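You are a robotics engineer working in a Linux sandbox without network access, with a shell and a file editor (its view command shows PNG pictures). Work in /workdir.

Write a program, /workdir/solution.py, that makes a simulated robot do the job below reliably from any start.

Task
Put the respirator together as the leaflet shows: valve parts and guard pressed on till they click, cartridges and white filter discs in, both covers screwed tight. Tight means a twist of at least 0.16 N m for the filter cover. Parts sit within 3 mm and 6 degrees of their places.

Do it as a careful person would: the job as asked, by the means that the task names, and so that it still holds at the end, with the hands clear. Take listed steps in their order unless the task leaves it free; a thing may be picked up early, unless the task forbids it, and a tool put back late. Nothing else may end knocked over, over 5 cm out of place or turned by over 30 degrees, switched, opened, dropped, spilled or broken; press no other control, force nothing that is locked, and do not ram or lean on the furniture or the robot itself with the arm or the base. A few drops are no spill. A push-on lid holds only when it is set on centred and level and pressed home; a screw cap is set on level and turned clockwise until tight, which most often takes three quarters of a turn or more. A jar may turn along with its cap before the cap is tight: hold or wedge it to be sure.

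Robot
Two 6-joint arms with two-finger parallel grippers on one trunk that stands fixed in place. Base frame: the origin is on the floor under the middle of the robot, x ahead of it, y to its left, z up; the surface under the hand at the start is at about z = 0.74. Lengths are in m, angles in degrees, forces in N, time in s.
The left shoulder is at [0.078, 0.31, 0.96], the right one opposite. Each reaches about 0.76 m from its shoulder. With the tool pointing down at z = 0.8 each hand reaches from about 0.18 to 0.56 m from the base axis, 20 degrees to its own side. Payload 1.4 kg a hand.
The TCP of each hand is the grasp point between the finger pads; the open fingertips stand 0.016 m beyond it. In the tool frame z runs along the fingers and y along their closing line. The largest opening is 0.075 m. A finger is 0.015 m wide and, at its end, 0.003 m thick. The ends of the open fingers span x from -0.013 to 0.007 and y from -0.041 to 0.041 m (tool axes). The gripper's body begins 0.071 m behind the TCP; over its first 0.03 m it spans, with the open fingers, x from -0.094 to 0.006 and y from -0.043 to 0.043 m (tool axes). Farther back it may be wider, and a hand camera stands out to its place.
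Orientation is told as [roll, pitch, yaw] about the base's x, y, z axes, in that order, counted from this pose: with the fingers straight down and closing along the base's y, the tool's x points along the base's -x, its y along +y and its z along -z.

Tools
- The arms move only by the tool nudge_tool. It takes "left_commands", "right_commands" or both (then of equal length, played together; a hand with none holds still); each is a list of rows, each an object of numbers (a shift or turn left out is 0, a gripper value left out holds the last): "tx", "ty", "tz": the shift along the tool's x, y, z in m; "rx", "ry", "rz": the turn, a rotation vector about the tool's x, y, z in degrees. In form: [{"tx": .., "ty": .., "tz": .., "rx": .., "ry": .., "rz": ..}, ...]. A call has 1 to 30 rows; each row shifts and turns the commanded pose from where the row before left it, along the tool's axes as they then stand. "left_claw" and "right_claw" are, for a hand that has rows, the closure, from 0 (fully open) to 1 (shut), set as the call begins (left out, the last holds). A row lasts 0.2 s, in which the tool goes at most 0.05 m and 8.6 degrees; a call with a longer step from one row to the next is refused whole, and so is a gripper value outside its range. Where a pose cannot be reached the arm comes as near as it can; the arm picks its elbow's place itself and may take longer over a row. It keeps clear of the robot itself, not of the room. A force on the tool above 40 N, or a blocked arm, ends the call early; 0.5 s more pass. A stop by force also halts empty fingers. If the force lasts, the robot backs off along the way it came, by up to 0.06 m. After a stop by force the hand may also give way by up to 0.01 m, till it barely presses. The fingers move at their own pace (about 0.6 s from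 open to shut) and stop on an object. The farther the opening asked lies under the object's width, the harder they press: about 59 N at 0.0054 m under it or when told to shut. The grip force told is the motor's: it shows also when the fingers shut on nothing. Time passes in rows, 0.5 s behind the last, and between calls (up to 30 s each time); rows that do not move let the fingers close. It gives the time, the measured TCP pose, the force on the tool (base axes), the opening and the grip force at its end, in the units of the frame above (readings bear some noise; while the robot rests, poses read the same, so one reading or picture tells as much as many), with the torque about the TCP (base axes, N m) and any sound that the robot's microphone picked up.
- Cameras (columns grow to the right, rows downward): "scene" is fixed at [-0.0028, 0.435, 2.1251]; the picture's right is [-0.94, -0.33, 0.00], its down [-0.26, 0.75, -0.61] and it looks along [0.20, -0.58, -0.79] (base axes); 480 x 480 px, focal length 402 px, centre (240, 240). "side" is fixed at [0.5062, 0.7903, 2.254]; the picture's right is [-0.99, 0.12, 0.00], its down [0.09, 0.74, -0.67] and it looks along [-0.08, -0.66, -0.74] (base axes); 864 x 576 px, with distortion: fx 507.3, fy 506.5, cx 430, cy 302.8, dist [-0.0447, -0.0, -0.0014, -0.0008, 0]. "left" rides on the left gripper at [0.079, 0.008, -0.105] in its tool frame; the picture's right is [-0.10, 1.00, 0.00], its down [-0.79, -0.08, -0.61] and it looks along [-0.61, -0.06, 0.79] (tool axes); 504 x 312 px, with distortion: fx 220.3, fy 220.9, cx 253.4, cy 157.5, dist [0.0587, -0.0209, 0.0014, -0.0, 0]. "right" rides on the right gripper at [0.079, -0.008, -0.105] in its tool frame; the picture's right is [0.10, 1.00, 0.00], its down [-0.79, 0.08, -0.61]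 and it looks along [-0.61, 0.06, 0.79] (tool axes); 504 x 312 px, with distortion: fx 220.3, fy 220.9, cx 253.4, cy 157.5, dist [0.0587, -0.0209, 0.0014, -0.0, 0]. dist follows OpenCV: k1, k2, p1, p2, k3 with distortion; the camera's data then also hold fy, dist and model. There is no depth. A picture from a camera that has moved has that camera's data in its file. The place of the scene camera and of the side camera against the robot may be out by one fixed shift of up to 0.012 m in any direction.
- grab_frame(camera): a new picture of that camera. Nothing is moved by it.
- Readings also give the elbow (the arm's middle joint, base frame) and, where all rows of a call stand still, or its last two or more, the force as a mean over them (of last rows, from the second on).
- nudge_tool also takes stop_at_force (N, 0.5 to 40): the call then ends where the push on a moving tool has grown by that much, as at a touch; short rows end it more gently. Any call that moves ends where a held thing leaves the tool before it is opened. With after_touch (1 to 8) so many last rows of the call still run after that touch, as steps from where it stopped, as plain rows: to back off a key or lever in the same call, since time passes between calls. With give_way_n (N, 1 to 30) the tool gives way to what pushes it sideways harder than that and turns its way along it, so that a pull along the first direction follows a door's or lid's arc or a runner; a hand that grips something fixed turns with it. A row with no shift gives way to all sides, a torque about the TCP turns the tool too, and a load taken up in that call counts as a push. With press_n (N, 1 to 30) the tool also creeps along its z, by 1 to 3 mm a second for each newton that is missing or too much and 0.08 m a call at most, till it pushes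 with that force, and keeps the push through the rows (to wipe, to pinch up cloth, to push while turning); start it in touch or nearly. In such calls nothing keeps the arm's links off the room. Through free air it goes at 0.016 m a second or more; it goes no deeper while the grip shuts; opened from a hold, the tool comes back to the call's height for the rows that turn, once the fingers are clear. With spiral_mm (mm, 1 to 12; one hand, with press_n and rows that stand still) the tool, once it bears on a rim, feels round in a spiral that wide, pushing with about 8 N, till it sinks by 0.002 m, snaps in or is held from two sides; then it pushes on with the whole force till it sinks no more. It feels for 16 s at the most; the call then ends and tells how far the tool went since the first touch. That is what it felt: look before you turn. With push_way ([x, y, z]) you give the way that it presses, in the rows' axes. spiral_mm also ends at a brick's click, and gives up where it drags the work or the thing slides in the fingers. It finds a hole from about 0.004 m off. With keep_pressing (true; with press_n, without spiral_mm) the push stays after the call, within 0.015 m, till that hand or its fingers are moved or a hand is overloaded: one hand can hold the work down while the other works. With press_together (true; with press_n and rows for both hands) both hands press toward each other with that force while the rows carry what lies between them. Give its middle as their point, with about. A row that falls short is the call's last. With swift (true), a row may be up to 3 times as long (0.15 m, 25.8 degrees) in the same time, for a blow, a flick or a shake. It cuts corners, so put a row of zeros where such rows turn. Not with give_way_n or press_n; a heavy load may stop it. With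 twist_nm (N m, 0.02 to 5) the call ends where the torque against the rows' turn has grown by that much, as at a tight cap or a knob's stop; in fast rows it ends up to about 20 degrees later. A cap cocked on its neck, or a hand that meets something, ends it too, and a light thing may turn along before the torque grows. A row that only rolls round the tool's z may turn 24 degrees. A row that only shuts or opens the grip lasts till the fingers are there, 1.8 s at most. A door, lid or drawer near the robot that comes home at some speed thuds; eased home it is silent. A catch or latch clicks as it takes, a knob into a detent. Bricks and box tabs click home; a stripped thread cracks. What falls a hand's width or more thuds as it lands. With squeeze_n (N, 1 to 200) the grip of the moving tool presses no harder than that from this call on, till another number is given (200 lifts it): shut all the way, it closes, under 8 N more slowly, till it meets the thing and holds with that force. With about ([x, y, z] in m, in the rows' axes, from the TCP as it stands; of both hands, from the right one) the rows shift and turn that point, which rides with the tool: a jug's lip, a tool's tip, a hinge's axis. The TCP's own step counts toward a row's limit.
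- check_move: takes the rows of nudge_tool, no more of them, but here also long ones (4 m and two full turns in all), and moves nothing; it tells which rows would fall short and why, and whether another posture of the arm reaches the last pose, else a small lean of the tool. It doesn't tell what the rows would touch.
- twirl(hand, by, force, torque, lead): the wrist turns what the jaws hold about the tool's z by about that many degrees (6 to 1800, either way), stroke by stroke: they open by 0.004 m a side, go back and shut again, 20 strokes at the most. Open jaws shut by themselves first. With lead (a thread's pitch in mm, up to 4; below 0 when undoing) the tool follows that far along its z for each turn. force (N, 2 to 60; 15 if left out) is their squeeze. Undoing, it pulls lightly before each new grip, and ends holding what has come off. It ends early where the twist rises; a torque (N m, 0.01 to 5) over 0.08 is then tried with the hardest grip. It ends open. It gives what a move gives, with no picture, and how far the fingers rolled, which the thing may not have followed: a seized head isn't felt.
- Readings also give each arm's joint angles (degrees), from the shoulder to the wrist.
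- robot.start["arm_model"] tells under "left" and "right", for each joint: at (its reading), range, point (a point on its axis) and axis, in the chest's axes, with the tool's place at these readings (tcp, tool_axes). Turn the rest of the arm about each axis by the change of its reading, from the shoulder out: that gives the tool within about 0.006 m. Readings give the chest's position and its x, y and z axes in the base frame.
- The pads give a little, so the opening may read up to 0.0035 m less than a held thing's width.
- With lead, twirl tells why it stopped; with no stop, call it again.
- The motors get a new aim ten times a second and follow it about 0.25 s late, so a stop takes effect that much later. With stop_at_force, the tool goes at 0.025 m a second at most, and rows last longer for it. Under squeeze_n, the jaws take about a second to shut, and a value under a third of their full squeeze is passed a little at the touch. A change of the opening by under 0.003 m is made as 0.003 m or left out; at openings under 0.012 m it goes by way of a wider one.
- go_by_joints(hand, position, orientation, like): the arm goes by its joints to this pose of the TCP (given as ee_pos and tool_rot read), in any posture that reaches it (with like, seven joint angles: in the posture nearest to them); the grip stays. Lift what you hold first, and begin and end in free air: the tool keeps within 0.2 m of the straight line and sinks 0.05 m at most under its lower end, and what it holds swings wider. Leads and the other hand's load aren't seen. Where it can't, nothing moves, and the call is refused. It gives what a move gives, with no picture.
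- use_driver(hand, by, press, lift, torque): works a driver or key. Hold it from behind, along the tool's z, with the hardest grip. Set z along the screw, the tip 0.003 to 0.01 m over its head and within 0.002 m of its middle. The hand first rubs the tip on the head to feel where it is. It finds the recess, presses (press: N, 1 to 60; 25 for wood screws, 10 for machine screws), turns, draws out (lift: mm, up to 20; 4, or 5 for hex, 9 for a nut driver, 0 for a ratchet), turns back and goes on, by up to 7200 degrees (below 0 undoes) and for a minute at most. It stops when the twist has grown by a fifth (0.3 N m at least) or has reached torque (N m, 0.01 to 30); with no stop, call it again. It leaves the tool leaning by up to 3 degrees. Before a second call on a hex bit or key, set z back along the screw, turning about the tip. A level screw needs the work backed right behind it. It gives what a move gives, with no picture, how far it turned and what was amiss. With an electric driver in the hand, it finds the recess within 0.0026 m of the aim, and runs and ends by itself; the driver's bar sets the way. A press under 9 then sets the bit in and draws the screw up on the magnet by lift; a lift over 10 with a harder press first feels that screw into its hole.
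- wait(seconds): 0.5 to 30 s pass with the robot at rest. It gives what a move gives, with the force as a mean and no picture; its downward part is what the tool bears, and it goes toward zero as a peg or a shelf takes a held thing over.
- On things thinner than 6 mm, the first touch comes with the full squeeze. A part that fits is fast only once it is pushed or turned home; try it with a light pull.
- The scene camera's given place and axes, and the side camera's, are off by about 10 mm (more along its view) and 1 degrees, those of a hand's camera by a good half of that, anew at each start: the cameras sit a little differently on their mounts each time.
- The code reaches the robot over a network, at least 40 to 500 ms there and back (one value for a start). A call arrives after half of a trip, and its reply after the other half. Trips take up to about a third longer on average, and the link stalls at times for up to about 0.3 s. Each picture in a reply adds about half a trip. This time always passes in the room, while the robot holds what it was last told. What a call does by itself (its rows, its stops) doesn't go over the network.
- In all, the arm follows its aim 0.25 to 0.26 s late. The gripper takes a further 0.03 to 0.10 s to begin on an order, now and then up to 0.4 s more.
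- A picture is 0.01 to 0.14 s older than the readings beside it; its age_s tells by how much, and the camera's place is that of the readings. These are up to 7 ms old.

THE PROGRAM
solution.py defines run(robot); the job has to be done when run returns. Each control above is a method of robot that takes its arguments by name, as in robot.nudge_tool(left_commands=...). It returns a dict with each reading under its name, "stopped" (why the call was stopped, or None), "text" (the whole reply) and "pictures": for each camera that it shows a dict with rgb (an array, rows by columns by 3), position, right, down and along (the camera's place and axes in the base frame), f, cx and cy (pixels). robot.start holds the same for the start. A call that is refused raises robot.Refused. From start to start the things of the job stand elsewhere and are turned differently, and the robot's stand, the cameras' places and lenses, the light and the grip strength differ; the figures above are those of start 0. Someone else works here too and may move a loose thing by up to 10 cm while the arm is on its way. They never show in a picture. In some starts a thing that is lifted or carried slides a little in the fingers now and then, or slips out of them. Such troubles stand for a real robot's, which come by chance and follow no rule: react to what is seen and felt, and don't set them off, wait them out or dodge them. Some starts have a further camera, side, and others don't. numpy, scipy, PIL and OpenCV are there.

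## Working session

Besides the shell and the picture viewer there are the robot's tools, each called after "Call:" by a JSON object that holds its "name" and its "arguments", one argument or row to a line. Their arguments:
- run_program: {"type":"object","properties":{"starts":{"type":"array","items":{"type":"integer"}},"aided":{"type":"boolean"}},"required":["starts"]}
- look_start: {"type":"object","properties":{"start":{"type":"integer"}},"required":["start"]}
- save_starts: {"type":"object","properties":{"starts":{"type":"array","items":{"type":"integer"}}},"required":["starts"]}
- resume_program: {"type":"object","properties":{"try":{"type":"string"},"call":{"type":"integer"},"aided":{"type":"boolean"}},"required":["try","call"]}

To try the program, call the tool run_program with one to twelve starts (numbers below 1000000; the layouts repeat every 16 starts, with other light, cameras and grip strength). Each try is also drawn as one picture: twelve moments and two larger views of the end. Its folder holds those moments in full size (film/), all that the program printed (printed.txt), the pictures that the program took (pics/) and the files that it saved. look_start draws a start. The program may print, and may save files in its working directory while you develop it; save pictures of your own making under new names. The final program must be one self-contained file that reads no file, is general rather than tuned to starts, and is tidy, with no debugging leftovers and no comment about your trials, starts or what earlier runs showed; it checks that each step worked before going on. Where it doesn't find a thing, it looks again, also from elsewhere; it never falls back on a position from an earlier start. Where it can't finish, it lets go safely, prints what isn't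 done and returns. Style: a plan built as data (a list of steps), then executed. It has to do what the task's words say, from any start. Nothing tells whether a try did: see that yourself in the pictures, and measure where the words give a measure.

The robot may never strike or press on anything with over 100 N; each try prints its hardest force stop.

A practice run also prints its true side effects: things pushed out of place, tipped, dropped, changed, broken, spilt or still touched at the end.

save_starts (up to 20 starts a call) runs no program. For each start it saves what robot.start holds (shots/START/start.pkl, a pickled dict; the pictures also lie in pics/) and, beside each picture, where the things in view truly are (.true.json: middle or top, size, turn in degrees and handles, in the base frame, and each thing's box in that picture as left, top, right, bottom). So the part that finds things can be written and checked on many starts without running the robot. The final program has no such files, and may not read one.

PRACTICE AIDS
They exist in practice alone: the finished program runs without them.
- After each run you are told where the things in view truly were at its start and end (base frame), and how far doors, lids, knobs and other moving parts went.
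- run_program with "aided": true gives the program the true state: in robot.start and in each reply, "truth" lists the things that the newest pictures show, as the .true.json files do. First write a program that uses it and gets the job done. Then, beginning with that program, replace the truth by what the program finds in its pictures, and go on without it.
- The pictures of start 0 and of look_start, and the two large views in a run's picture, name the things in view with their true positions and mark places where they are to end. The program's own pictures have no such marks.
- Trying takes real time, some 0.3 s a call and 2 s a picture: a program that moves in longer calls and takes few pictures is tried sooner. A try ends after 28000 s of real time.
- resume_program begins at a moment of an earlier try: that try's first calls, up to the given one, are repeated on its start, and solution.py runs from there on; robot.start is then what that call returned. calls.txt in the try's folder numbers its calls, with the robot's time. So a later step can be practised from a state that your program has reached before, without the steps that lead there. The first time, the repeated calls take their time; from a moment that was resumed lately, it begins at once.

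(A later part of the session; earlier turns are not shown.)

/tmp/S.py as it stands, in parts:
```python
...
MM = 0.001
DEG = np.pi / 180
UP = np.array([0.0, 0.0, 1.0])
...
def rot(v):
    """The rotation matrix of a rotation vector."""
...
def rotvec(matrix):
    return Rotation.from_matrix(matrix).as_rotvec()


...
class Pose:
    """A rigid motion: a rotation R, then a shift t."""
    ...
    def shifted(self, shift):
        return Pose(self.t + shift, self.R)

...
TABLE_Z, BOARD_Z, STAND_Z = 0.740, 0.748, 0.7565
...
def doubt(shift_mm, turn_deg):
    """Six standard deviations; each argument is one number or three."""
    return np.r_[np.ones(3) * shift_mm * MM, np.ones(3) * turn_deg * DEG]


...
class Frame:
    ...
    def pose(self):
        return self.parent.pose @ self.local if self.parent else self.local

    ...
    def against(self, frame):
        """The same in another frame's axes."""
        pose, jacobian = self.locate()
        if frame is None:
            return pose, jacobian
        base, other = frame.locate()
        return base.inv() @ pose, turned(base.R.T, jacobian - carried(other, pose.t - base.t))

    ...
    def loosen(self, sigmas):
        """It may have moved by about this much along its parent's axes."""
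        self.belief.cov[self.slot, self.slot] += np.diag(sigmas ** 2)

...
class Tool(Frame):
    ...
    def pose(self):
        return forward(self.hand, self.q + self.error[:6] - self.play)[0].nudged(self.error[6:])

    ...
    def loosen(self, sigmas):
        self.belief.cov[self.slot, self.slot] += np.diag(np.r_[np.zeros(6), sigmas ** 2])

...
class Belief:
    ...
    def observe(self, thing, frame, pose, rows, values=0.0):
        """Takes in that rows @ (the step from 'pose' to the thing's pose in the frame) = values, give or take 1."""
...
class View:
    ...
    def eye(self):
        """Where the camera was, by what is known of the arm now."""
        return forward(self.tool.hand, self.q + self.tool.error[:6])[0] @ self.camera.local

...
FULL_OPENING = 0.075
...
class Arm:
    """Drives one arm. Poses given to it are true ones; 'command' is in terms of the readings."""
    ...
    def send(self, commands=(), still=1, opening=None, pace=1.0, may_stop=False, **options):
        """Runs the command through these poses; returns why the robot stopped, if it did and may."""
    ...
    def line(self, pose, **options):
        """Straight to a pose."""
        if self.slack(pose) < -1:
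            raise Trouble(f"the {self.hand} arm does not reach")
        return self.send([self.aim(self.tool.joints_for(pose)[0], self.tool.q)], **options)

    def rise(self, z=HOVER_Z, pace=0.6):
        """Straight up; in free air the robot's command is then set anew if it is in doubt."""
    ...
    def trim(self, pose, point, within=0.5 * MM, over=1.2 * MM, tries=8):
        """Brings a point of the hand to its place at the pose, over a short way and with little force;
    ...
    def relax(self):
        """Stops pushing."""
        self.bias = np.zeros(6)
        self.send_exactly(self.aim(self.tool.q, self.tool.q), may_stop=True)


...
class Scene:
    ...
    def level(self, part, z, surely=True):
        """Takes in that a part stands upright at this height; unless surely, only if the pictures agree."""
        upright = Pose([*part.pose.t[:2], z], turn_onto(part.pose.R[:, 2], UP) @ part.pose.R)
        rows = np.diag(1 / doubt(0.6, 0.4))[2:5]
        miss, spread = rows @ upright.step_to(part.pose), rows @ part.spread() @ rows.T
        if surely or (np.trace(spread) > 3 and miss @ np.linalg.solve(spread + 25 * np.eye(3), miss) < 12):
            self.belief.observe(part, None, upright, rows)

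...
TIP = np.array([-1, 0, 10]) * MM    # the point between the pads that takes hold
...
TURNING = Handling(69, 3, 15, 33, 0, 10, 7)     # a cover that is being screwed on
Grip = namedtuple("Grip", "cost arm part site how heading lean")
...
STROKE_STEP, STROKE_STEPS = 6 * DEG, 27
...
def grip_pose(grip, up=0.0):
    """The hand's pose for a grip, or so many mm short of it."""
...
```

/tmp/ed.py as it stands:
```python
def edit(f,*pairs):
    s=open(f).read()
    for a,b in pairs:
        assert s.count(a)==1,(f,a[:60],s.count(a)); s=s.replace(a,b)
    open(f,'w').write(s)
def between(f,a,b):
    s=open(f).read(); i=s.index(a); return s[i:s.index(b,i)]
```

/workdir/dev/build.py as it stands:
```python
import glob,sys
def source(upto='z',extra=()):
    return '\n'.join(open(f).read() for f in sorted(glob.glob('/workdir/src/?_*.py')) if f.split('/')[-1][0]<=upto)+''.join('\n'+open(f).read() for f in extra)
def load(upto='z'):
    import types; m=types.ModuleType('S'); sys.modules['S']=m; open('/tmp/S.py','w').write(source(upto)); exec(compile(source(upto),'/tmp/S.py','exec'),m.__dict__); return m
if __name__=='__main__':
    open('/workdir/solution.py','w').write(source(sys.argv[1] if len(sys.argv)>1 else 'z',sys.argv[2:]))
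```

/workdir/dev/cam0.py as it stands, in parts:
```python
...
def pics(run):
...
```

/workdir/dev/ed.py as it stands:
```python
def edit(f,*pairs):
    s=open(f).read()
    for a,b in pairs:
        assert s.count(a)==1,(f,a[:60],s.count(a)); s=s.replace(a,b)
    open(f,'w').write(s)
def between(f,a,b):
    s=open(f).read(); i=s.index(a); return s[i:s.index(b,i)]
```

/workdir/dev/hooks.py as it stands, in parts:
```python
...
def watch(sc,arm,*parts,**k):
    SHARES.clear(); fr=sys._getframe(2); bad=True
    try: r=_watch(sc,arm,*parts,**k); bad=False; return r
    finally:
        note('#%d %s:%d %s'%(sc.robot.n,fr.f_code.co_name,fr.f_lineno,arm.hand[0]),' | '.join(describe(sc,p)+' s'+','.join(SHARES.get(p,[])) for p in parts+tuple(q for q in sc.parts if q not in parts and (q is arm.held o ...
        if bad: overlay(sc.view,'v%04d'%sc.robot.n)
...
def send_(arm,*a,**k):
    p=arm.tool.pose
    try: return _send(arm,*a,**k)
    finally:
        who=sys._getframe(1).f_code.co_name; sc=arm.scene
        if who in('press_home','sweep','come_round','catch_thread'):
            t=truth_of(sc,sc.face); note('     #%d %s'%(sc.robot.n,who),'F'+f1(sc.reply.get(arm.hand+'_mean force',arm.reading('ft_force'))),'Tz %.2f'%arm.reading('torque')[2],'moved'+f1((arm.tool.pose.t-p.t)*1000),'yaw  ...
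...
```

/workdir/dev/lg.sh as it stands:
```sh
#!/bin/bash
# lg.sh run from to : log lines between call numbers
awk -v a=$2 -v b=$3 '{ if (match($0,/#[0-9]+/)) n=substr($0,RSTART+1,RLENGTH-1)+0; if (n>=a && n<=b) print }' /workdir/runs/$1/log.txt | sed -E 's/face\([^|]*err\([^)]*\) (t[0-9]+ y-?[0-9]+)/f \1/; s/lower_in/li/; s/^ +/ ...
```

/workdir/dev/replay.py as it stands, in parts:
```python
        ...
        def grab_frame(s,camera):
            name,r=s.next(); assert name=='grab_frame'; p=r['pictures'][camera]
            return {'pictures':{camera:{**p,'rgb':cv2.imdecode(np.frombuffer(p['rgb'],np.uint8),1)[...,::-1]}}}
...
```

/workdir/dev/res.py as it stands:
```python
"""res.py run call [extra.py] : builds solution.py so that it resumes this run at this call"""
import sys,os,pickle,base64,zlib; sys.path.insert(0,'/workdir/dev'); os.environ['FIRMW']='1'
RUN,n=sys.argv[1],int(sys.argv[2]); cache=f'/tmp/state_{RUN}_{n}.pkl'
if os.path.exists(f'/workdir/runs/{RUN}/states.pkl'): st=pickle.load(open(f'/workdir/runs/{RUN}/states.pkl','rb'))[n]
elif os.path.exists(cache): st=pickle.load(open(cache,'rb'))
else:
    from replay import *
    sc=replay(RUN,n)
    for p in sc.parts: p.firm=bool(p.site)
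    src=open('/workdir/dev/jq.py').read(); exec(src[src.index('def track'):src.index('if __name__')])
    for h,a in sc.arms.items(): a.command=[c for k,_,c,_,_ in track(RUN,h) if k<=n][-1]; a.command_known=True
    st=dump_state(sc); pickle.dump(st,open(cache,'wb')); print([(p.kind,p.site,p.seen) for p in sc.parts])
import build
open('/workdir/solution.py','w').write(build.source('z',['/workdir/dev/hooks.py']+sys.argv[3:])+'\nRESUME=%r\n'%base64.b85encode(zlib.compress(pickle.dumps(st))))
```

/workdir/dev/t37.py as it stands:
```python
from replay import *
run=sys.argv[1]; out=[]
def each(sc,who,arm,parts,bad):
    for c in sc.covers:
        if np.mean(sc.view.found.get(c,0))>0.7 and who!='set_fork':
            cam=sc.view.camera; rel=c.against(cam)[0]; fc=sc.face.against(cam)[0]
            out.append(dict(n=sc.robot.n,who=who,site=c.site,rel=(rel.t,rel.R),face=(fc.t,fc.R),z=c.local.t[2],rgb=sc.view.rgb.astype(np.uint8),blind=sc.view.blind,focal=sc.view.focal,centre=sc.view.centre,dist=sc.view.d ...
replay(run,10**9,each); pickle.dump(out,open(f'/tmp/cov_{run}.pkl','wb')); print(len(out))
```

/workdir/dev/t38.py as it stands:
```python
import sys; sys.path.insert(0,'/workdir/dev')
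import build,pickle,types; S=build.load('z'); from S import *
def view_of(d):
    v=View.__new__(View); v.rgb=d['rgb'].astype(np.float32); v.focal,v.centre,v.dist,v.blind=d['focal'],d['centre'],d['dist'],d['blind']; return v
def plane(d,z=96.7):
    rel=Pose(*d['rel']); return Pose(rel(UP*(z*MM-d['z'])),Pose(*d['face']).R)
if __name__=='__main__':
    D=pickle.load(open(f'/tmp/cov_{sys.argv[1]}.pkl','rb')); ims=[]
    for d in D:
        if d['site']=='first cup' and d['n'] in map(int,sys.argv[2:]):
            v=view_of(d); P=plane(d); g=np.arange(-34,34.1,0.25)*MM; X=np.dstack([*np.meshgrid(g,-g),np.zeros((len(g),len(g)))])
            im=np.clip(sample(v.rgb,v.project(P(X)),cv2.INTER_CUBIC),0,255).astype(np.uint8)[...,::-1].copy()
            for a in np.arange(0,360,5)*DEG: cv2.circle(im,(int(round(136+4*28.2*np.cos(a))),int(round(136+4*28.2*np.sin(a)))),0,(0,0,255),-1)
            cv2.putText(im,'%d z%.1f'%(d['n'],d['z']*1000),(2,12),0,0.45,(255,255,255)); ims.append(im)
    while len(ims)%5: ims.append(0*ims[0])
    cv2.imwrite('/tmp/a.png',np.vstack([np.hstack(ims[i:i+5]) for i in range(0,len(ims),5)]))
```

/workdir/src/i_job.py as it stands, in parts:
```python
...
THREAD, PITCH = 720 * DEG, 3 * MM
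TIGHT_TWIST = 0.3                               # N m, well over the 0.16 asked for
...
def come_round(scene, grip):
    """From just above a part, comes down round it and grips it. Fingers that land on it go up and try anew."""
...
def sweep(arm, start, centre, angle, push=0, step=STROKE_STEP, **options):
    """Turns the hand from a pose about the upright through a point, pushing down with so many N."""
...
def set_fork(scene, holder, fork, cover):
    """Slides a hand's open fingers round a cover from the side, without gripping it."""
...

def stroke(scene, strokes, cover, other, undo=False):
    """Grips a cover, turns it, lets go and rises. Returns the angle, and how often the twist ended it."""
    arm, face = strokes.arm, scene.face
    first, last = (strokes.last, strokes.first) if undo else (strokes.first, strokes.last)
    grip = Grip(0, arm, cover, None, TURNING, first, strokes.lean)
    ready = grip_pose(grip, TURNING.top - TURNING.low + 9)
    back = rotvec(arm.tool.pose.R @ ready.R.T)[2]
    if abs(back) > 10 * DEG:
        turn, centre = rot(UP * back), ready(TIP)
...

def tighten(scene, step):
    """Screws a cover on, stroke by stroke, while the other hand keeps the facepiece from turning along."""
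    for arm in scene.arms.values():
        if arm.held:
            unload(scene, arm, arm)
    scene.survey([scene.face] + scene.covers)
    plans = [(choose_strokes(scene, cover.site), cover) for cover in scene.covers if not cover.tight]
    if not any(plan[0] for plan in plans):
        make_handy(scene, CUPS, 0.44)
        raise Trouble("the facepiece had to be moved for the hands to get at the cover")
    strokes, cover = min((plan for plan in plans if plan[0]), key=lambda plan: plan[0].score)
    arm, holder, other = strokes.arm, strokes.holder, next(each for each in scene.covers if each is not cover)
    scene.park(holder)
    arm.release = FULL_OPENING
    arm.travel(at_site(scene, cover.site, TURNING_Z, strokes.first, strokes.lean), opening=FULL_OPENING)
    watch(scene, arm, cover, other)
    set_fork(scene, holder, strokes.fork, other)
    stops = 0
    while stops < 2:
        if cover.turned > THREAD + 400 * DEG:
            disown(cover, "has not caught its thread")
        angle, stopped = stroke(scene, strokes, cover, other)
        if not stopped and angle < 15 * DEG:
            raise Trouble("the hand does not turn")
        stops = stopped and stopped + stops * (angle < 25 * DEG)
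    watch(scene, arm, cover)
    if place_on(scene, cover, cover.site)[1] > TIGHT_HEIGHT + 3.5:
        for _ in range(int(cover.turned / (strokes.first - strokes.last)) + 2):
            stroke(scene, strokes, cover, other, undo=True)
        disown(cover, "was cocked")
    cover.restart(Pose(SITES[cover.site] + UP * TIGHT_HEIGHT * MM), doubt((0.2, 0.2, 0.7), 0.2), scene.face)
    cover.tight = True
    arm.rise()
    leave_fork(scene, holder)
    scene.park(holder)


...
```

```bash
cd /workdir && cat > /tmp/e2.py <<'EOF'
import sys; sys.path.insert(0,'/workdir/dev')
from ed import *
f='/workdir/src/i_job.py'
edit(f,
(between(f,'def stroke(','def tighten('),
'''def steady(holder):
    """Closes the fork lightly, so that the facepiece does not rock, and its white discs hop, when the other
    hand lets go."""
    holder.send(still=5, opening=0, squeeze_n=2, may_stop=True)


def stroke(scene, strokes, cover, other, undo=False):
    """Grips a cover, turns it, lets go and rises. Returns the angle, and how often the twist ended it."""
    arm, holder, face = strokes.arm, strokes.holder, scene.face
    first, last = (strokes.last, strokes.first) if undo else (strokes.first, strokes.last)
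    grip = Grip(0, arm, cover, None, TURNING, first, strokes.lean)
    ready = grip_pose(grip, TURNING.top - TURNING.low + 9)
    back = rotvec(arm.tool.pose.R @ ready.R.T)[2]
    if abs(back) > 10 * DEG:
        turn, centre = rot(UP * back), ready(TIP)
        sweep(arm, Pose(centre + turn @ (ready.t - centre), turn @ ready.R), centre, -back, step=8 * DEG)
    else:
        arm.line(ready, pace=0.4)
    watch(scene, arm, cover)
    come_round(scene, grip)
    hard = undo or cover.turned + first - last > THREAD - 20 * DEG
    if hard:
        arm.send(still=4, opening=0, squeeze_n=30)
        holder.send(still=3, opening=FULL_OPENING)      # a closed fork would undo the other cover
    start, gripped, forked = arm.tool.pose, cover.against(arm.tool)[0], other.against(holder.tool)[0]
    angle, stops, turn, step = 0, 0, last - first, STROKE_STEP
    while stops < 2 and abs(turn) > 15 * DEG:
        stop = sweep(arm, arm.tool.pose, arm.tool.pose(gripped.t), turn, 4, step, may_stop=True,
                     **{} if undo else {"twist_nm": TIGHT_TWIST})
        arm.relax()
        angle = -rotvec(arm.tool.pose.R @ start.R.T)[2]
        if "torque" not in str(stop):
            stops = 0
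            break
        stops, turn, step = stops + 1, max(last - first + angle, -30 * DEG), 2 * DEG
    cover.turned += angle
    cover.loosen(doubt((0, 0, abs(angle) / (2 * np.pi) * PITCH / MM), 0))
    face.loosen(doubt((8, 8, 0.5), (0.5, 0.5, 6)))
    scene.belief.observe(cover, arm.tool, gripped, np.eye(6)[:2] / MM)
    scene.belief.observe(other, holder.tool, forked, np.eye(6)[1:2] / (4 * MM))
    if hard:
        steady(holder)
    arm.send(still=4, opening=FULL_OPENING)
    clear = arm.tool.pose
    for up in (8, 16, 25):
        arm.trim(clear.shifted(UP * up * MM), TIP, 2 * MM, 4 * MM, tries=2)
    return angle, stops


'''),
('''    set_fork(scene, holder, strokes.fork, other)
''','''    set_fork(scene, holder, strokes.fork, other)
    steady(holder)
'''),
('''    cover.tight = True
    arm.rise()
''','''    cover.tight = True
    arm.rise()
    holder.send(still=4, opening=FULL_OPENING)
    scene.level(scene.face, BOARD_Z)
'''))
EOF
python3 /tmp/e2.py; cat > dev/x_snap.py <<'EOF'
PICS=[]; _send2=Arm.send
def send2_(arm,*a,**k):
    who=sys._getframe(1).f_code.co_name; sc=arm.scene; hs=[h for h,x in sc.arms.items() if x.tool.pose.R[2,2]>-0.6]
    go='opening' in k and hs and who in('stroke','steady','tighten','come_round') and sc.covers
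    if go: sc.robot.grab_frame(camera=hs[0]); n=sc.robot.n
    r=_send2(arm,*a,**k)
    if go: sc.robot.grab_frame(camera=hs[0]); PICS.append((who,'holder' if arm.hand==hs[0] else 'turner',k.get('squeeze_n','open'),hs[0],n,sc.robot.n,sc.arms[hs[0]].tool.opening)); pickle.dump(PICS,open('pics.pkl','wb'))
    return r
Arm.send=send2_
EOF
sed -i 's/who=sys._getframe(1).f_code.co_name; sc=arm.scene\n        if who in(.press/XX/' dev/hooks.py; python3 - <<'EOF'
import sys; sys.path.insert(0,'/workdir/dev')
from ed import *
edit('/workdir/dev/hooks.py',("""        who=sys._getframe(1).f_code.co_name; sc=arm.scene
        if who in('press_home',""","""        who=sys._getframe(1).f_code.co_name; sc=arm.scene; who=sys._getframe(2).f_code.co_name if who=='send2_' else who
        if who in('steady','press_home',"""))
EOF
OMP_NUM_THREADS=1 python3 dev/res.py 035_start23 212 dev/x_snap.py
```

```text
(no output)
```

Call:
{"name": "resume_program", "arguments": {
  "try": "035_start23",
  "call": 887,
  "aided": true
}}

```text
start 23: the program ran to its end; ended at 1373 s after 396 calls; force stops 0; side effects: none; picture: runs/038_start23/film.png
truly, at the start (base frame, m): respirator facepiece middle [0.506, -0.087, 0.787], turned 91.0 degrees; filter cartridge middle [0.481, 0.075, 0.761], turned -79.0 degrees; white filter disc middle [0.42, 0.215, 0.758], turned -90.0 degrees; filter cartridge middle [0.372, -0.224, 0.761], turned -114.0 degrees; white filter disc middle [0.42, -0.315, 0.758], turned -90.0 degrees; valve seat middle [0.4, 0.044, 0.76], turned 140.0 degrees; orange valve disc middle [0.383, -0.07, 0.754], turned -5.0 degrees; valve guard middle [0.375, -0.125, 0.765], turned -90.0 degrees; blue valve disc middle [0.302, 0.028, 0.746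], turned -164.0 degrees; filter cover middle [0.451, 0.308, 0.761], turned 72.0 degrees; blue valve disc middle [0.461, -0.426, 0.746], turned 93.0 degrees; filter cover middle [0.641, -0.325, 0.762], turned -130.0 degrees; respirator board middle [0.47, -0.05, 0.748], turned -90.0 degrees
truly, at the end (base frame, m): respirator facepiece middle [0.394, -0.057, 0.787], turned 74.0 degrees; white filter disc middle [0.398, -0.009, 0.843], turned -134.0 degrees; white filter disc middle [0.371, -0.1, 0.843], turned -68.0 degrees; valve guard middle [0.444, -0.072, 0.816], turned -107.0 degrees; filter cover middle [0.398, -0.008, 0.834], turned 15.0 degrees; filter cover middle [0.371, -0.101, 0.834], turned -107.0 degrees
The respirator is put together.
```

```bash
cd /workdir; export OMP_NUM_THREADS=1; cat > dev/t40.py <<'EOF'
import pickle,sys,numpy as np,cv2
run=sys.argv[1]
L=[x for x in pickle.load(open(f'/workdir/runs/{run}/log.pkl','rb')) if 'refused' not in x[2]]; P=pickle.load(open(f'/workdir/runs/{run}/pics.pkl','rb'))
def im(n):
    p=list(L[n][2]['pictures'].values())[0]; return cv2.GaussianBlur(cv2.cvtColor(cv2.imdecode(np.frombuffer(p['rgb'],np.uint8),1),cv2.COLOR_BGR2GRAY).astype(np.float32),(0,0),0.8)
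def reg(a,b):
    W=np.eye(2,3,dtype=np.float32); x0,y0,x1,y1=200,30,310,122
    t=a[y0:y1,x0:x1]; best=cv2.minMaxLoc(cv2.matchTemplate(b[y0-10:y1+10,x0-25:x1+25],t,cv2.TM_CCOEFF_NORMED))[3]; W[:,2]=x0-25+best[0],y0-10+best[1]
    cc,W=cv2.findTransformECC(t,b,W,cv2.MOTION_EUCLIDEAN,(3,100,1e-6),None,1)
    c=W@[(x1-x0)/2,(y1-y0),1]-[(x0+x1)/2,y1]; return '(%5.2f %5.2f %5.2f)'%(c[0]*.55,c[1]*.55,np.degrees(np.arcsin(W[1,0])))
for who,which,what,h,a,b,w in P:
    f=[t for t in L[b][2]['truth'] if 'facep' in t['name']][0]
    print(b,who,which,what,reg(im(a),im(b)),'w%.1f'%(w*1000),'t',f['tilt'],'y',f['yaw'])
EOF
python3 dev/t40.py 038_start23; python3 dev/t37.py 038_start23;  python3 dev/t39.py 038_start23 | grep -v come_r; grep -E '^(!!)|heard|REFUSED|END|stopped' runs/038_start23/log.txt | cut -c1-120
```

```text
23 steady holder 2 (-1.04 -0.43  0.06) w68.1 t 0 y 88.0
42 come_round turner 7 (-0.00 -0.00 -0.00) w68.1 t 0 y 88.0
47 stroke turner open ( 0.01  0.00  0.02) w68.1 t 0 y 88.0
73 come_round turner 7 (-0.02 -0.00  0.03) w68.1 t 0 y 88.0
78 stroke turner open ( 0.00 -0.01  0.01) w68.1 t 0 y 88.0
111 come_round turner 7 (-0.00 -0.00 -0.01) w68.1 t 0 y 88.0
116 stroke turner open (-0.00 -0.02  0.01) w68.1 t 0 y 88.0
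140 come_round turner 7 (-0.02 -0.00  0.02) w68.1 t 0 y 88.0
145 stroke turner open (-0.02 -0.01  0.00) w68.1 t 0 y 88.0
173 come_round turner 7 (-0.01  0.00 -0.00) w68.1 t 0 y 88.0
176 stroke turner 30 ( 0.00  0.00 -0.03) w68.1 t 0 y 88.0
179 stroke holder open ( 0.02 -0.01  0.04) w75.1 t 0 y 88.0
186 steady holder 2 (-2.65  0.11 -0.73) w68.1 t 0 y 79.0
189 stroke turner open ( 0.00  0.01  0.00) w68.1 t 0 y 79.0
200 tighten holder open ( 2.91 -0.78  1.32) w75.1 t 0 y 79.0
221 steady holder 2 (-0.35  0.34  0.01) w68.1 t 0 y 79.0
241 come_round turner 7 ( 0.05  0.02 -0.01) w68.1 t 0 y 79.0
246 stroke turner open (-0.01 -0.00  0.01) w68.1 t 0 y 79.0
269 come_round turner 7 ( 0.04  0.01 -0.07) w68.1 t 0 y 79.0
274 stroke turner open ( 0.01  0.04  0.01) w68.1 t 1 y 79.0
297 come_round turner 7 ( 0.05 -0.01 -0.05) w68.1 t 0 y 79.0
302 stroke turner open ( 0.00  0.03 -0.00) w68.1 t 0 y 79.0
327 come_round turner 7 ( 0.00 -0.01  0.03) w68.1 t 0 y 79.0
332 stroke turner open (-0.00  0.02 -0.03) w68.1 t 0 y 79.0
364 come_round turner 7 ( 0.01 -0.01  0.01) w68.1 t 0 y 79.0
367 stroke turner 30 (-0.00  0.02 -0.01) w68.1 t 0 y 79.0
370 stroke holder open ( 0.75  0.97  0.04) w75.1 t 0 y 79.0
377 steady holder 2 (-1.83  0.29 -0.29) w69.6 t 0 y 73.0
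380 stroke turner open ( 0.02  0.01  0.02) w69.6 t 0 y 73.0
391 tighten holder open ( 1.02  0.34 -0.07) w75.1 t 0 y 73.0
87
3 tighte fir (-0.7 1.0) n37 e0.10 dir -52 z73.5
3 tighte sec (0.4 1.0) n38 e0.12 dir -120 z75.1
25 stroke fir (-1.3 1.4) n43 e0.09 dir -52 z73.5
25 stroke sec (0.7 0.5) n26 e0.08 dir -124 z74.8
55 stroke fir (-1.1 1.1) n49 e0.16 dir -52 z72.0
55 stroke sec (0.6 1.0) n28 e0.08 dir -122 z74.6
86 stroke fir (-1.1 1.2) n38 e0.09 dir -52 z70.5
86 stroke sec (0.5 1.1) n28 e0.06 dir -123 z74.5
124 stroke fir (-1.4 1.1) n23 e0.09 dir -52 z69.2
124 stroke sec (0.7 1.2) n27 e0.11 dir -123 z74.5
153 stroke sec (0.6 1.2) n28 e0.06 dir -122 z74.5
196 tighte fir (0.7 1.5) n9 e0.11 dir -82 z67.8
196 tighte sec (0.5 1.0) n16 e0.08 dir -133 z74.6
223 stroke sec (0.5 1.6) n34 e0.12 dir 46 z74.6
   #180 nudge_tool {'stopped': 'stopped in row 7 (left hand): the torque grew by the amount asked; the commanded pose is
   #182 nudge_tool {'stopped': 'stopped in row 7 (left hand): the torque grew by the amount asked; the commanded pose is
   #371 nudge_tool {'stopped': 'stopped in row 9 (right hand): the torque grew by the amount asked; the commanded pose i
   #373 nudge_tool {'stopped': 'stopped in row 3 (right hand): the torque grew by the amount asked; the commanded pose i
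END real=849 calls=396
```

```bash
cd /workdir && python3 dev/wh2.py 038_start23 | cut -c1-200 | sed 's/f0([^)]*) f1([^)]*)//' ; bash dev/lg.sh 038_start23 176 200 150 | grep -v "trim\|nudge"
```

```text
3  N13  open  | f(389 -59 87.0 0) w0(-0.5 0.5 152 56) w1(0.3 2.5 217 56)
23  open  N3 jj N4  N4 jjjjj N4 jj shut2  | f(389 -59 88.0 0) w0(-0.3 -0.3 152 56) w1(0.6 1.4 217 56)
39  N4 jjjjjjjjjjj | f(390 -59 88.0 0) w0(-0.3 0.7 152 56) w1(0.5 2.4 217 56)
59  shut7  N29 j open jjjjjj N24 jjj | f(390 -59 88.0 0) w0(-0.3 0.7 152 56) w1(0.6 1.4 217 56)
73 jjjjjjjjjj shut7  | f(390 -59 88.0 0) w0(-0.3 0.7 152 56) w1(0.6 1.4 218 56)
184 n jjjjjj N24 jjjjjjjjjjjjjj shut7  shut30  open  N29 j N17 j | f(392 -59 79.0 0) w0(-1.1 0.1 152 56) w1(-0.2 2.0 217 56)
186  shut2  | f(392 -59 79.0 0) w0(-1.1 0.1 152 56) w1(0.0 1.0 217 56)
221 en  N6  N4  N27  N21  open  open  N3  N3 jjj N4 j N4  shut2  | f(392 -59 79.0 0) w0(-1.1 0.1 152 56) w1(0.0 1.0 218 56)
241  N4 jjjjjjjjjjjj shut7  | f(392 -60 79.0 0) w0(-0.1 0.3 152 56) w1(1.0 1.2 218 56)
244  N29 j | f(392 -60 79.0 0) w0(-1.1 0.1 152 57) w1(0.0 1.0 217 56)
246  open  | f(392 -60 79.0 0) w0(-0.1 0.3 152 56) w1(0.0 1.0 218 56)
254 jjjjjj N24  | f(392 -60 79.0 0) w0(-0.1 0.3 152 56) w1(1.0 1.2 218 56)
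266 jjjjjjjjj | f(392 -60 79.0 0) w0(-0.1 0.3 152 56) w1(0.0 1.0 218 56)
272  shut7  N29 j | f(392 -61 79.0 1) w0(-1.3 1.1 152 56) w1(-0.2 2.0 217 55)
274  open  | f(392 -61 79.0 1) w0(-0.3 1.3 152 57) w1(0.8 2.2 217 56)
282 jjjjjj N24  | f(392 -60 79.0 0) w0(-1.3 1.1 152 56) w1(-0.2 2.0 217 56)
288 jjjj | f(391 -60 79.0 0) w0(-1.1 0.1 152 56) w1(0.0 1.0 217 56)
297 jjjjj shut7  | f(392 -60 79.0 0) w0(-1.3 1.1 152 56) w1(-0.2 2.0 217 56)
300  N29 j | f(391 -61 79.0 1) w0(-1.1 0.1 152 57) w1(0.0 1.0 217 56)
302  open  | f(391 -61 79.0 0) w0(-1.1 0.1 152 57) w1(0.0 1.0 217 56)
310 jjjjjj N24  | f(391 -61 79.0 0) w0(-0.1 0.3 152 56) w1(1.0 1.2 217 56)
330 jjjjjjjjjjj shut7  N29 j | f(391 -61 79.0 0) w0(-1.1 0.1 152 57) w1(-0.2 2.0 217 56)
332  open  | f(391 -61 79.0 0) w0(-1.1 0.1 152 56) w1(0.0 1.0 217 56)
375 jjjjj N24 jjjjjjjjjjjjjjjjj shut7  shut30  open  N29 j N17 j | f(394 -59 73.0 0) w0(0.3 -0.5 152 56) w1(0.8 0.7 217 56)
377  shut2  | f(394 -58 73.0 0) w0(-0.9 0.2 152 56) w1(-0.4 1.3 217 56)
 #180 sweep F(4.0 -2.8 2.7) Tz -0.15 moved(4.2 0.5 -0.4) yaw -32 w68.8 g28
 #181 relax F(-4.6 4.4 -0.1) Tz -0.06 moved(-0.4 0.5 0.2) yaw -0
 #182 sweep F(5.4 -3.2 2.0) Tz -0.15 moved(5.4 -0.6 -0.3) yaw -9 w68.8 g27
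 #183 relax F(3.9 -3.1 -0.8) Tz -0.03 moved(0.1 0.0 0.2) yaw -0
 #185 steady F(-1.1 0.9 0.1) Tz -0.05 moved(-2.3 -0.0 -0.4) yaw 0 w68.1 g6
#196 tighten:1834 l cove on(-0.5 -0.4 67.8) t0.8 true(-0.1 0.3 69.5) t0 y300 s97 | cove on(0.5 -0.2 74.6) t1.1 true(0.2 0.1 74.5) t0 y136 s87 F(1 -1 -
```

```bash
cd /workdir && python3 dev/build.py z dev/hooks.py && rm -rf /tmp/src_039 && cp -r src /tmp/src_039
```

```text
(no output)
```

Call:
{"name": "run_program", "arguments": {
  "starts": [17,20,24,25,26,27,28,29,30,31],
  "aided": true
}}

```text
start 17: the program ran to its end; ended at 1251 s after 1226 calls; force stops 0; side effects: none; picture: runs/039_start17/film.png
truly, at the start (base frame, m): respirator facepiece middle [0.472, -0.148, 0.787], turned -88.0 degrees; filter cartridge middle [0.262, -0.056, 0.759], turned 175.0 degrees; white filter disc middle [0.364, 0.114, 0.758], turned -88.0 degrees; filter cartridge middle [0.265, -0.252, 0.759], turned 141.0 degrees; white filter disc middle [0.383, -0.416, 0.758], turned -88.0 degrees; valve seat middle [0.337, -0.051, 0.76], turned -16.0 degrees; orange valve disc middle [0.323, -0.153, 0.754], turned -88.0 degrees; valve guard middle [0.346, -0.217, 0.765], turned 89.0 degrees; blue valve disc middle [0.574, -0.023, 0.752], turned 136.0 degrees; filter cover middle [0.5, 0.193, 0.763], turned 21.0 degrees; blue valve disc middle [0.277, -0.356, 0.753], turned -142.0 degrees; filter cover middle [0.592, -0.428, 0.763], turned -96.0 degrees; respirator board middle [0.423, -0.15, 0.748], turned -88.0 degrees; respirator leaflet middle [0.707, -0.15, 0.873], turned -90.0 degrees
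truly, at the end (base frame, m): respirator facepiece middle [0.41, 0.0, 0.787], turned -103.0 degrees; filter cartridge middle [0.43, 0.044, 0.827], turned -171.0 degrees; white filter disc middle [0.429, 0.043, 0.843], turned -94.0 degrees; filter cartridge middle [0.41, -0.049, 0.827], turned 127.0 degrees; white filter disc middle [0.409, -0.049, 0.843], turned -49.0 degrees; orange valve disc middle [0.359, 0.012, 0.821], turned -109.0 degrees; valve guard middle [0.359, 0.012, 0.815], turned 81.0 degrees; blue valve disc middle [0.43, 0.045, 0.808], turned 89.0 degrees; filter cover middle [0.43, 0.045, 0.834], turned -17.0 degrees; blue valve disc middle [0.409, -0.049, 0.808], turned -20.0 degrees; filter cover middle [0.409, -0.049, 0.834], turned -70.0 degrees; respirator board middle [0.423, -0.15, 0.748], turned -88.0 degrees
put the other cartridge in: the right arm stopped: right hand out of reach, approached as far as the arm can
The respirator is put together.

start 20: the program ran to its end; ended at 1582 s after 1577 calls; force stops 0; side effects: none; picture: runs/039_start20/film.png
truly, at the start (base frame, m): respirator facepiece middle [0.522, 0.011, 0.787], turned -90.0 degrees; filter cartridge middle [0.532, 0.142, 0.761], turned 20.0 degrees; white filter disc middle [0.424, 0.276, 0.758], turned -90.0 degrees; filter cartridge middle [0.303, -0.173, 0.758], turned -52.0 degrees; white filter disc middle [0.423, -0.254, 0.758], turned -90.0 degrees; valve seat middle [0.379, 0.086, 0.761], turned -90.0 degrees; orange valve disc middle [0.374, 0.034, 0.754], turned -114.0 degrees; valve guard middle [0.402, -0.052, 0.765], turned -147.0 degrees; blue valve disc middle [0.43, 0.129, 0.754], turned 93.0 degrees; filter cover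 middle [0.551, 0.318, 0.765], turned 161.0 degrees; blue valve disc middle [0.33, -0.265, 0.754], turned -170.0 degrees; filter cover middle [0.532, -0.132, 0.765], turned 65.0 degrees; respirator board middle [0.474, 0.011, 0.748], turned -90.0 degrees
truly, at the end (base frame, m): respirator facepiece middle [0.406, -0.011, 0.787], turned -107.0 degrees; filter cartridge middle [0.43, 0.032, 0.827], turned -14.0 degrees; white filter disc middle [0.43, 0.031, 0.843], turned -140.0 degrees; filter cartridge middle [0.402, -0.06, 0.827], turned -59.0 degrees; white filter disc middle [0.403, -0.059, 0.843], turned -81.0 degrees; valve seat middle [0.357, 0.004, 0.811], turned -108.0 degrees; orange valve disc middle [0.357, 0.004, 0.821], turned -126.0 degrees; valve guard middle [0.357, 0.004, 0.815], turned -155.0 degrees; blue valve disc middle [0.43, 0.032, 0.808], turned 64.0 degrees; filter cover middle [0.43, 0.032, 0.834], turned 101.0 degrees; blue valve disc middle [0.402, -0.06, 0.808], turned -149.0 degrees; filter cover middle [0.402, -0.06, 0.834], turned 65.0 degrees
press a blue disc onto the pin in the other cup: the blue valve disc does not go into its place
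The respirator is put together.

start 24: the program ran to its end; ended at 657 s after 511 calls; force stops 0; side effects: none; picture: runs/039_start24/film.png
truly, at the start (base frame, m): respirator facepiece middle [0.443, -0.118, 0.787], turned -178.0 degrees; filter cartridge middle [0.52, 0.127, 0.761], turned -48.0 degrees; white filter disc middle [0.37, 0.165, 0.758], turned -90.0 degrees; filter cartridge middle [0.277, -0.37, 0.761], turned 174.0 degrees; white filter disc middle [0.37, -0.365, 0.758], turned -90.0 degrees; valve seat middle [0.325, -0.025, 0.761], turned -90.0 degrees; orange valve disc middle [0.32, -0.1, 0.754], turned -90.0 degrees; valve guard middle [0.325, -0.175, 0.765], turned -90.0 degrees; blue valve disc middle [0.299, -0.243, 0.754], turned 105.0 degrees; filter cover middle [0.534, 0.25, 0.762], turned 47.0 degrees; blue valve disc middle [0.577, -0.078, 0.752], turned 105.0 degrees; filter cover middle [0.566, -0.422, 0.762], turned 96.0 degrees; respirator board middle [0.42, -0.1, 0.748], turned -90.0 degrees
truly, at the end (base frame, m): respirator facepiece middle [0.436, -0.003, 0.787], turned 104.0 degrees; filter cartridge middle [0.52, 0.127, 0.761], turned -48.0 degrees; white filter disc middle [0.37, 0.165, 0.758], turned -90.0 degrees; filter cartridge middle [0.277, -0.37, 0.761], turned 174.0 degrees; white filter disc middle [0.37, -0.365, 0.758], turned -90.0 degrees; valve seat middle [0.486, 0.01, 0.811], turned 176.0 degrees; orange valve disc middle [0.486, 0.01, 0.821], turned 100.0 degrees; valve guard middle [0.486, 0.01, 0.815], turned -163.0 degrees; blue valve disc middle [0.437, -0.052, 0.808], turned 87.0 degrees; filter cover middle [0.534, 0.25, 0.762], turned 47.0 degrees;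 blue valve disc middle [0.577, -0.078, 0.752], turned 105.0 degrees; respirator leaflet middle [0.713, -0.103, 0.873], turned -88.0 degrees; respirator board middle [0.42, -0.1, 0.748], turned -90.0 degrees
press a blue disc onto the pin in the other cup: the blue valve disc has moved
press a blue disc onto the pin in the other cup: the blue valve disc has moved
press a blue disc onto the pin in the other cup: the blue valve disc has moved
press a blue disc onto the pin in the other cup: the blue valve disc has moved
press a blue disc onto the pin in the other cup: the blue valve disc has moved
press a blue disc onto the pin in the other cup: the blue valve disc has moved
press a blue disc onto the pin in the other cup: the blue valve disc has moved
ABORTED

start 25: the program ran to its end; ended at 341 s after 392 calls; force stops 0; side effects: none; picture: runs/039_start25/film.png
truly, at the start (base frame, m): respirator facepiece middle [0.431, -0.092, 0.787], turned -89.0 degrees; filter cartridge middle [0.504, 0.068, 0.761], turned 151.0 degrees; white filter disc middle [0.328, 0.171, 0.758], turned -89.0 degrees; filter cartridge middle [0.244, -0.281, 0.761], turned 140.0 degrees; white filter disc middle [0.338, -0.359, 0.758], turned -89.0 degrees; valve seat middle [0.299, -0.048, 0.759], turned 4.0 degrees; orange valve disc middle [0.283, -0.095, 0.754], turned -89.0 degrees; valve guard middle [0.289, -0.169, 0.765], turned -89.0 degrees; blue valve disc middle [0.391, 0.027, 0.754], turned 73.0 degrees; filter cover middle [0.316, 0.31, 0.757], turned -143.0 degrees; blue valve disc middle [0.195, -0.2, 0.746], turned 128.0 degrees; filter cover middle [0.293, -0.473, 0.757], turned 118.0 degrees; respirator board middle [0.383, -0.093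, 0.748], turned -89.0 degrees; respirator leaflet middle [0.657, -0.117, 0.873], turned -89.0 degrees
truly, at the end (base frame, m): respirator facepiece middle [0.373, -0.084, 0.787], turned -78.0 degrees; filter cartridge middle [0.504, 0.068, 0.761], turned 151.0 degrees; white filter disc middle [0.328, 0.171, 0.758], turned -89.0 degrees; filter cartridge middle [0.244, -0.281, 0.761], turned 140.0 degrees; white filter disc middle [0.338, -0.358, 0.758], turned -89.0 degrees; valve seat middle [0.322, -0.094, 0.811], turned 58.0 degrees; orange valve disc middle [0.322, -0.094, 0.821], turned -86.0 degrees; valve guard middle [0.322, -0.094, 0.815], turned -75.0 degrees; blue valve disc middle [0.392, -0.129, 0.808], turned 41.0 degrees; filter cover middle [0.316, 0.31, 0.757], turned -143.0 degrees; blue valve disc middle [0.195, -0.2, 0.746], turned 128.0 degrees; filter cover middle [0.293, -0.473, 0.757], turned 118.0 degrees; respirator board middle [0.383, -0.093, 0.748], turned -89.0 degrees
press the valve seat into the small port: the valve seat has moved
press a blue disc onto the pin in the other cup: the blue valve disc has moved
press a blue disc onto the pin in the other cup: the blue valve disc has moved
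press a blue disc onto the pin in the other cup: the blue valve disc has moved
press a blue disc onto the pin in the other cup: the blue valve disc has moved
press a blue disc onto the pin in the other cup: the blue valve disc has moved
press a blue disc onto the pin in the other cup: the blue valve disc has moved
ABORTED

start 26: the program ran to its end; ended at 1386 s after 1227 calls; force stops 0; side effects: none; picture: runs/039_start26/film.png
truly, at the start (base frame, m): respirator facepiece middle [0.539, -0.024, 0.787], turned 73.0 degrees; filter cartridge middle [0.635, 0.17, 0.761], turned 109.0 degrees; white filter disc middle [0.444, 0.217, 0.758], turned -88.0 degrees; filter cartridge middle [0.39, -0.19, 0.761], turned 178.0 degrees; white filter disc middle [0.464, -0.313, 0.758], turned -88.0 degrees; valve seat middle [0.406, 0.025, 0.761], turned -88.0 degrees; orange valve disc middle [0.404, -0.05, 0.754], turned -88.0 degrees; valve guard middle [0.412, -0.125, 0.765], turned -88.0 degrees; blue valve disc middle [0.357, 0.106, 0.754], turned -141.0 degrees; filter cover middle [0.578, 0.296, 0.763], turned 49.0 degrees; blue valve disc middle [0.663, -0.335, 0.754], turned 144.0 degrees; filter cover middle [0.551, -0.223, 0.765], turned -108.0 degrees; respirator board middle [0.504, -0.046, 0.748], turned -88.0 degrees
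truly, at the end (base frame, m): respirator facepiece middle [0.418, -0.049, 0.787], turned -93.0 degrees; filter cartridge middle [0.431, -0.002, 0.827], turned 65.0 degrees; white filter disc middle [0.433, -0.003, 0.843], turned -134.0 degrees; filter cartridge middle [0.426, -0.097, 0.827], turned 161.0 degrees; white filter disc middle [0.425, -0.097, 0.843], turned -72.0 degrees; valve seat middle [0.366, -0.046, 0.811], turned 172.0 degrees; orange valve disc middle [0.366, -0.046, 0.821], turned -161.0 degrees; valve guard middle [0.366, -0.046, 0.815], turned -171.0 degrees; blue valve disc middle [0.425, -0.097, 0.808], turned 177.0 degrees; filter cover middle [0.431, -0.001, 0.834], turned -6.0 degrees; blue valve disc middle [0.431, -0.001, 0.808], turned -161.0 degrees; filter cover middle [0.425, -0.097, 0.834], turned -104.0 degrees
put the other cartridge in: the cartridge has moved
The respirator is put together.

start 27: the program ran to its end; ended at 1411 s after 1225 calls; force stops 0; side effects: none; picture: runs/039_start27/film.png
truly, at the start (base frame, m): respirator facepiece middle [0.456, -0.101, 0.787], turned -94.0 degrees; filter cartridge middle [0.557, 0.041, 0.761], turned 20.0 degrees; white filter disc middle [0.377, 0.171, 0.758], turned -94.0 degrees; filter cartridge middle [0.44, -0.279, 0.761], turned -80.0 degrees; white filter disc middle [0.338, -0.357, 0.758], turned -94.0 degrees; valve seat middle [0.318, -0.015, 0.761], turned -94.0 degrees; orange valve disc middle [0.325, -0.09, 0.754], turned -115.0 degrees; valve guard middle [0.309, -0.145, 0.765], turned -174.0 degrees; blue valve disc middle [0.403, 0.033, 0.754], turned 115.0 degrees; filter cover middle [0.488, 0.237, 0.763], turned 120.0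 degrees; blue valve disc middle [0.335, -0.293, 0.754], turned -118.0 degrees; filter cover middle [0.457, -0.371, 0.765], turned -94.0 degrees; respirator board middle [0.407, -0.097, 0.748], turned -94.0 degrees; respirator leaflet middle [0.71, -0.114, 0.873], turned -90.0 degrees
truly, at the end (base frame, m): respirator facepiece middle [0.375, -0.095, 0.787], turned -109.0 degrees; filter cartridge middle [0.4, -0.053, 0.827], turned -42.0 degrees; white filter disc middle [0.403, -0.055, 0.843], turned -150.0 degrees; filter cartridge middle [0.369, -0.143, 0.827], turned -99.0 degrees; white filter disc middle [0.37, -0.145, 0.843], turned -98.0 degrees; valve seat middle [0.326, -0.078, 0.811], turned -126.0 degrees; orange valve disc middle [0.326, -0.078, 0.821], turned -138.0 degrees; valve guard middle [0.326, -0.078, 0.815], turned 170.0 degrees; filter cover middle [0.4, -0.053, 0.834], turned 42.0 degrees; blue valve disc middle [0.369, -0.144, 0.808], turned -128.0 degrees; filter cover middle [0.369, -0.144, 0.834], turned -97.0 degrees; respirator board middle [0.407, -0.097, 0.748], turned -94.0 degrees
The respirator is put together.

start 28: the program ran to its end; ended at 1370 s after 1212 calls; force stops 0; side effects: none; picture: runs/039_start28/film.png
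truly, at the start (base frame, m): respirator facepiece middle [0.594, -0.036, 0.787], turned -58.0 degrees; filter cartridge middle [0.506, 0.128, 0.761], turned 102.0 degrees; white filter disc middle [0.47, 0.215, 0.758], turned -90.0 degrees; filter cartridge middle [0.551, -0.198, 0.761], turned 31.0 degrees; white filter disc middle [0.47, -0.315, 0.758], turned -90.0 degrees; valve seat middle [0.419, -0.022, 0.759], turned 3.0 degrees; orange valve disc middle [0.463, -0.057, 0.754], turned 180.0 degrees; valve guard middle [0.408, -0.133, 0.765], turned -137.0 degrees; blue valve disc middle [0.406, 0.154, 0.754], turned -155.0 degrees; filter cover middle [0.559, 0.248, 0.765], turned 19.0 degrees; blue valve disc middle [0.463, -0.239, 0.754], turned -26.0 degrees; filter cover middle [0.665, -0.337, 0.765], turned -87.0 degrees; respirator board middle [0.52, -0.05, 0.748], turned -90.0 degrees
truly, at the end (base frame, m): respirator facepiece middle [0.441, -0.061, 0.787], turned -113.0 degrees; filter cartridge middle [0.47, -0.02, 0.827], turned 40.0 degrees; white filter disc middle [0.47, -0.02, 0.843], turned -161.0 degrees; filter cartridge middle [0.432, -0.109, 0.827], turned 3.0 degrees; white filter disc middle [0.431, -0.109, 0.843], turned -102.0 degrees; valve seat middle [0.394, -0.04, 0.811], turned -86.0 degrees; orange valve disc middle [0.394, -0.04, 0.821], turned 128.0 degrees; valve guard middle [0.394, -0.04, 0.815], turned 167.0 degrees; filter cover middle [0.47, -0.021, 0.834], turned -58.0 degrees; blue valve disc middle [0.432, -0.109, 0.808], turned -49.0 degrees; filter cover middle [0.432, -0.109, 0.834], turned -98.0 degrees
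put one cartridge in: the cartridge has moved
The respirator is put together.

start 29: the program ran to its end; ended at 1552 s after 1179 calls; force stops 0; side effects: none; picture: runs/039_start29/film.png
truly, at the start (base frame, m): respirator facepiece middle [0.518, 0.018, 0.787], turned 106.0 degrees; filter cartridge middle [0.55, 0.179, 0.761], turned -93.0 degrees; white filter disc middle [0.393, 0.28, 0.758], turned -89.0 degrees; filter cartridge middle [0.572, -0.142, 0.761], turned 89.0 degrees; white filter disc middle [0.398, -0.25, 0.758], turned -89.0 degrees; valve seat middle [0.384, 0.089, 0.759], turned -54.0 degrees; orange valve disc middle [0.391, -0.007, 0.754], turned 51.0 degrees; valve guard middle [0.356, -0.083, 0.765], turned 152.0 degrees; blue valve disc middle [0.431, 0.154, 0.754], turned -161.0 degrees; filter cover middle [0.418, 0.409, 0.757], turned -167.0 degrees; blue valve disc middle [0.307, -0.176, 0.754], turned 26.0 degrees; filter cover middle [0.582, -0.256, 0.765], turned 31.0 degrees; respirator board middle [0.445, 0.015, 0.748], turned -89.0 degrees
truly, at the end (base frame, m): respirator facepiece middle [0.376, -0.064, 0.787], turned 80.0 degrees; filter cartridge middle [0.376, -0.015, 0.827], turned -141.0 degrees; white filter disc middle [0.376, -0.017, 0.843], turned -148.0 degrees; filter cartridge middle [0.357, -0.11, 0.827], turned 90.0 degrees; white filter disc middle [0.358, -0.11, 0.843], turned -83.0 degrees; valve seat middle [0.427, -0.074, 0.811], turned -96.0 degrees; orange valve disc middle [0.427, -0.074, 0.821], turned -33.0 degrees; valve guard middle [0.427, -0.074, 0.815], turned 152.0 degrees; blue valve disc middle [0.375, -0.015, 0.808], turned 153.0 degrees; filter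 cover middle [0.375, -0.015, 0.834], turned 115.0 degrees; blue valve disc middle [0.358, -0.11, 0.808], turned 7.0 degrees; filter cover middle [0.358, -0.11, 0.834], turned 45.0 degrees
The respirator is put together.

start 30: the program ran to its end; ended at 1209 s after 1195 calls; force stops 0; side effects: none; picture: runs/039_start30/film.png
truly, at the start (base frame, m): respirator facepiece middle [0.481, -0.027, 0.787], turned -171.0 degrees; filter cartridge middle [0.266, 0.094, 0.758], turned 89.0 degrees; white filter disc middle [0.389, 0.224, 0.758], turned -93.0 degrees; filter cartridge middle [0.507, -0.193, 0.761], turned -98.0 degrees; white filter disc middle [0.362, -0.306, 0.758], turned -93.0 degrees; valve seat middle [0.334, 0.036, 0.761], turned -93.0 degrees; orange valve disc middle [0.326, -0.038, 0.754], turned -93.0 degrees; valve guard middle [0.311, -0.126, 0.765], turned 162.0 degrees; blue valve disc middle [0.377, -0.221, 0.754], turned 71.0 degrees; filter cover middle [0.48, 0.217, 0.765], turned -58.0 degrees; blue valve disc middle [0.549, -0.282, 0.754], turned 82.0 degrees; filter cover middle [0.301, -0.21, 0.765], turned -111.0 degrees; respirator board middle [0.426, -0.044, 0.748], turned -93.0 degrees; respirator leaflet middle [0.712, -0.12, 0.873], turned -91.0 degrees
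truly, at the end (base frame, m): respirator facepiece middle [0.375, -0.082, 0.787], turned 60.0 degrees; filter cartridge middle [0.342, -0.118, 0.827], turned 10.0 degrees; white filter disc middle [0.388, -0.038, 0.843], turned -178.0 degrees; filter cartridge middle [0.39, -0.036, 0.827], turned -117.0 degrees; white filter disc middle [0.342, -0.12, 0.843], turned -110.0 degrees; valve seat middle [0.419, -0.108, 0.811], turned 123.0 degrees; orange valve disc middle [0.419, -0.108, 0.821], turned 129.0 degrees; valve guard middle [0.419, -0.108, 0.815], turned 54.0 degrees; blue valve disc middle [0.342, -0.119, 0.808], turned 44.0 degrees; filter cover middle [0.39, -0.036, 0.834], turned -144.0 degrees; filter cover middle [0.342, -0.119, 0.834], turned -176.0 degrees
press a blue disc onto the pin in one cup: the blue valve disc has moved
The respirator is put together.

start 31: the program ran to its end; ended at 1454 s after 1273 calls; force stops 0; side effects: none; picture: runs/039_start31/film.png
truly, at the start (base frame, m): respirator facepiece middle [0.575, -0.112, 0.787], turned -95.0 degrees; filter cartridge middle [0.462, 0.075, 0.761], turned -74.0 degrees; white filter disc middle [0.476, 0.171, 0.758], turned -91.0 degrees; filter cartridge middle [0.465, -0.246, 0.761], turned 80.0 degrees; white filter disc middle [0.468, -0.359, 0.758], turned -91.0 degrees; valve seat middle [0.405, -0.093, 0.759], turned 110.0 degrees; orange valve disc middle [0.469, -0.108, 0.754], turned 172.0 degrees; valve guard middle [0.452, -0.172, 0.765], turned 159.0 degrees; blue valve disc middle [0.667, 0.198, 0.754], turned -139.0 degrees; filter cover middle [0.564, 0.255, 0.762], turned -164.0 degrees; blue valve disc middle [0.464, -0.432,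 0.751], turned -72.0 degrees; filter cover middle [0.62, -0.352, 0.765], turned -34.0 degrees; respirator board middle [0.522, -0.095, 0.748], turned -91.0 degrees
truly, at the end (base frame, m): respirator facepiece middle [0.434, 0.05, 0.787], turned 92.0 degrees; filter cartridge middle [0.425, 0.002, 0.827], turned 81.0 degrees; white filter disc middle [0.423, 0.097, 0.843], turned -137.0 degrees; filter cartridge middle [0.422, 0.097, 0.827], turned -58.0 degrees; white filter disc middle [0.425, 0.002, 0.843], turned -57.0 degrees; valve seat middle [0.486, 0.052, 0.811], turned -90.0 degrees; orange valve disc middle [0.486, 0.052, 0.821], turned -52.0 degrees; valve guard middle [0.486, 0.052, 0.815], turned -8.0 degrees; blue valve disc middle [0.426, 0.002, 0.808], turned 14.0 degrees; filter cover middle [0.422, 0.098, 0.834], turned 159.0 degrees; blue valve disc middle [0.422, 0.098, 0.808], turned 129.0 degrees; filter cover middle [0.426, 0.002, 0.834], turned -3.0 degrees
The respirator is put together.
```

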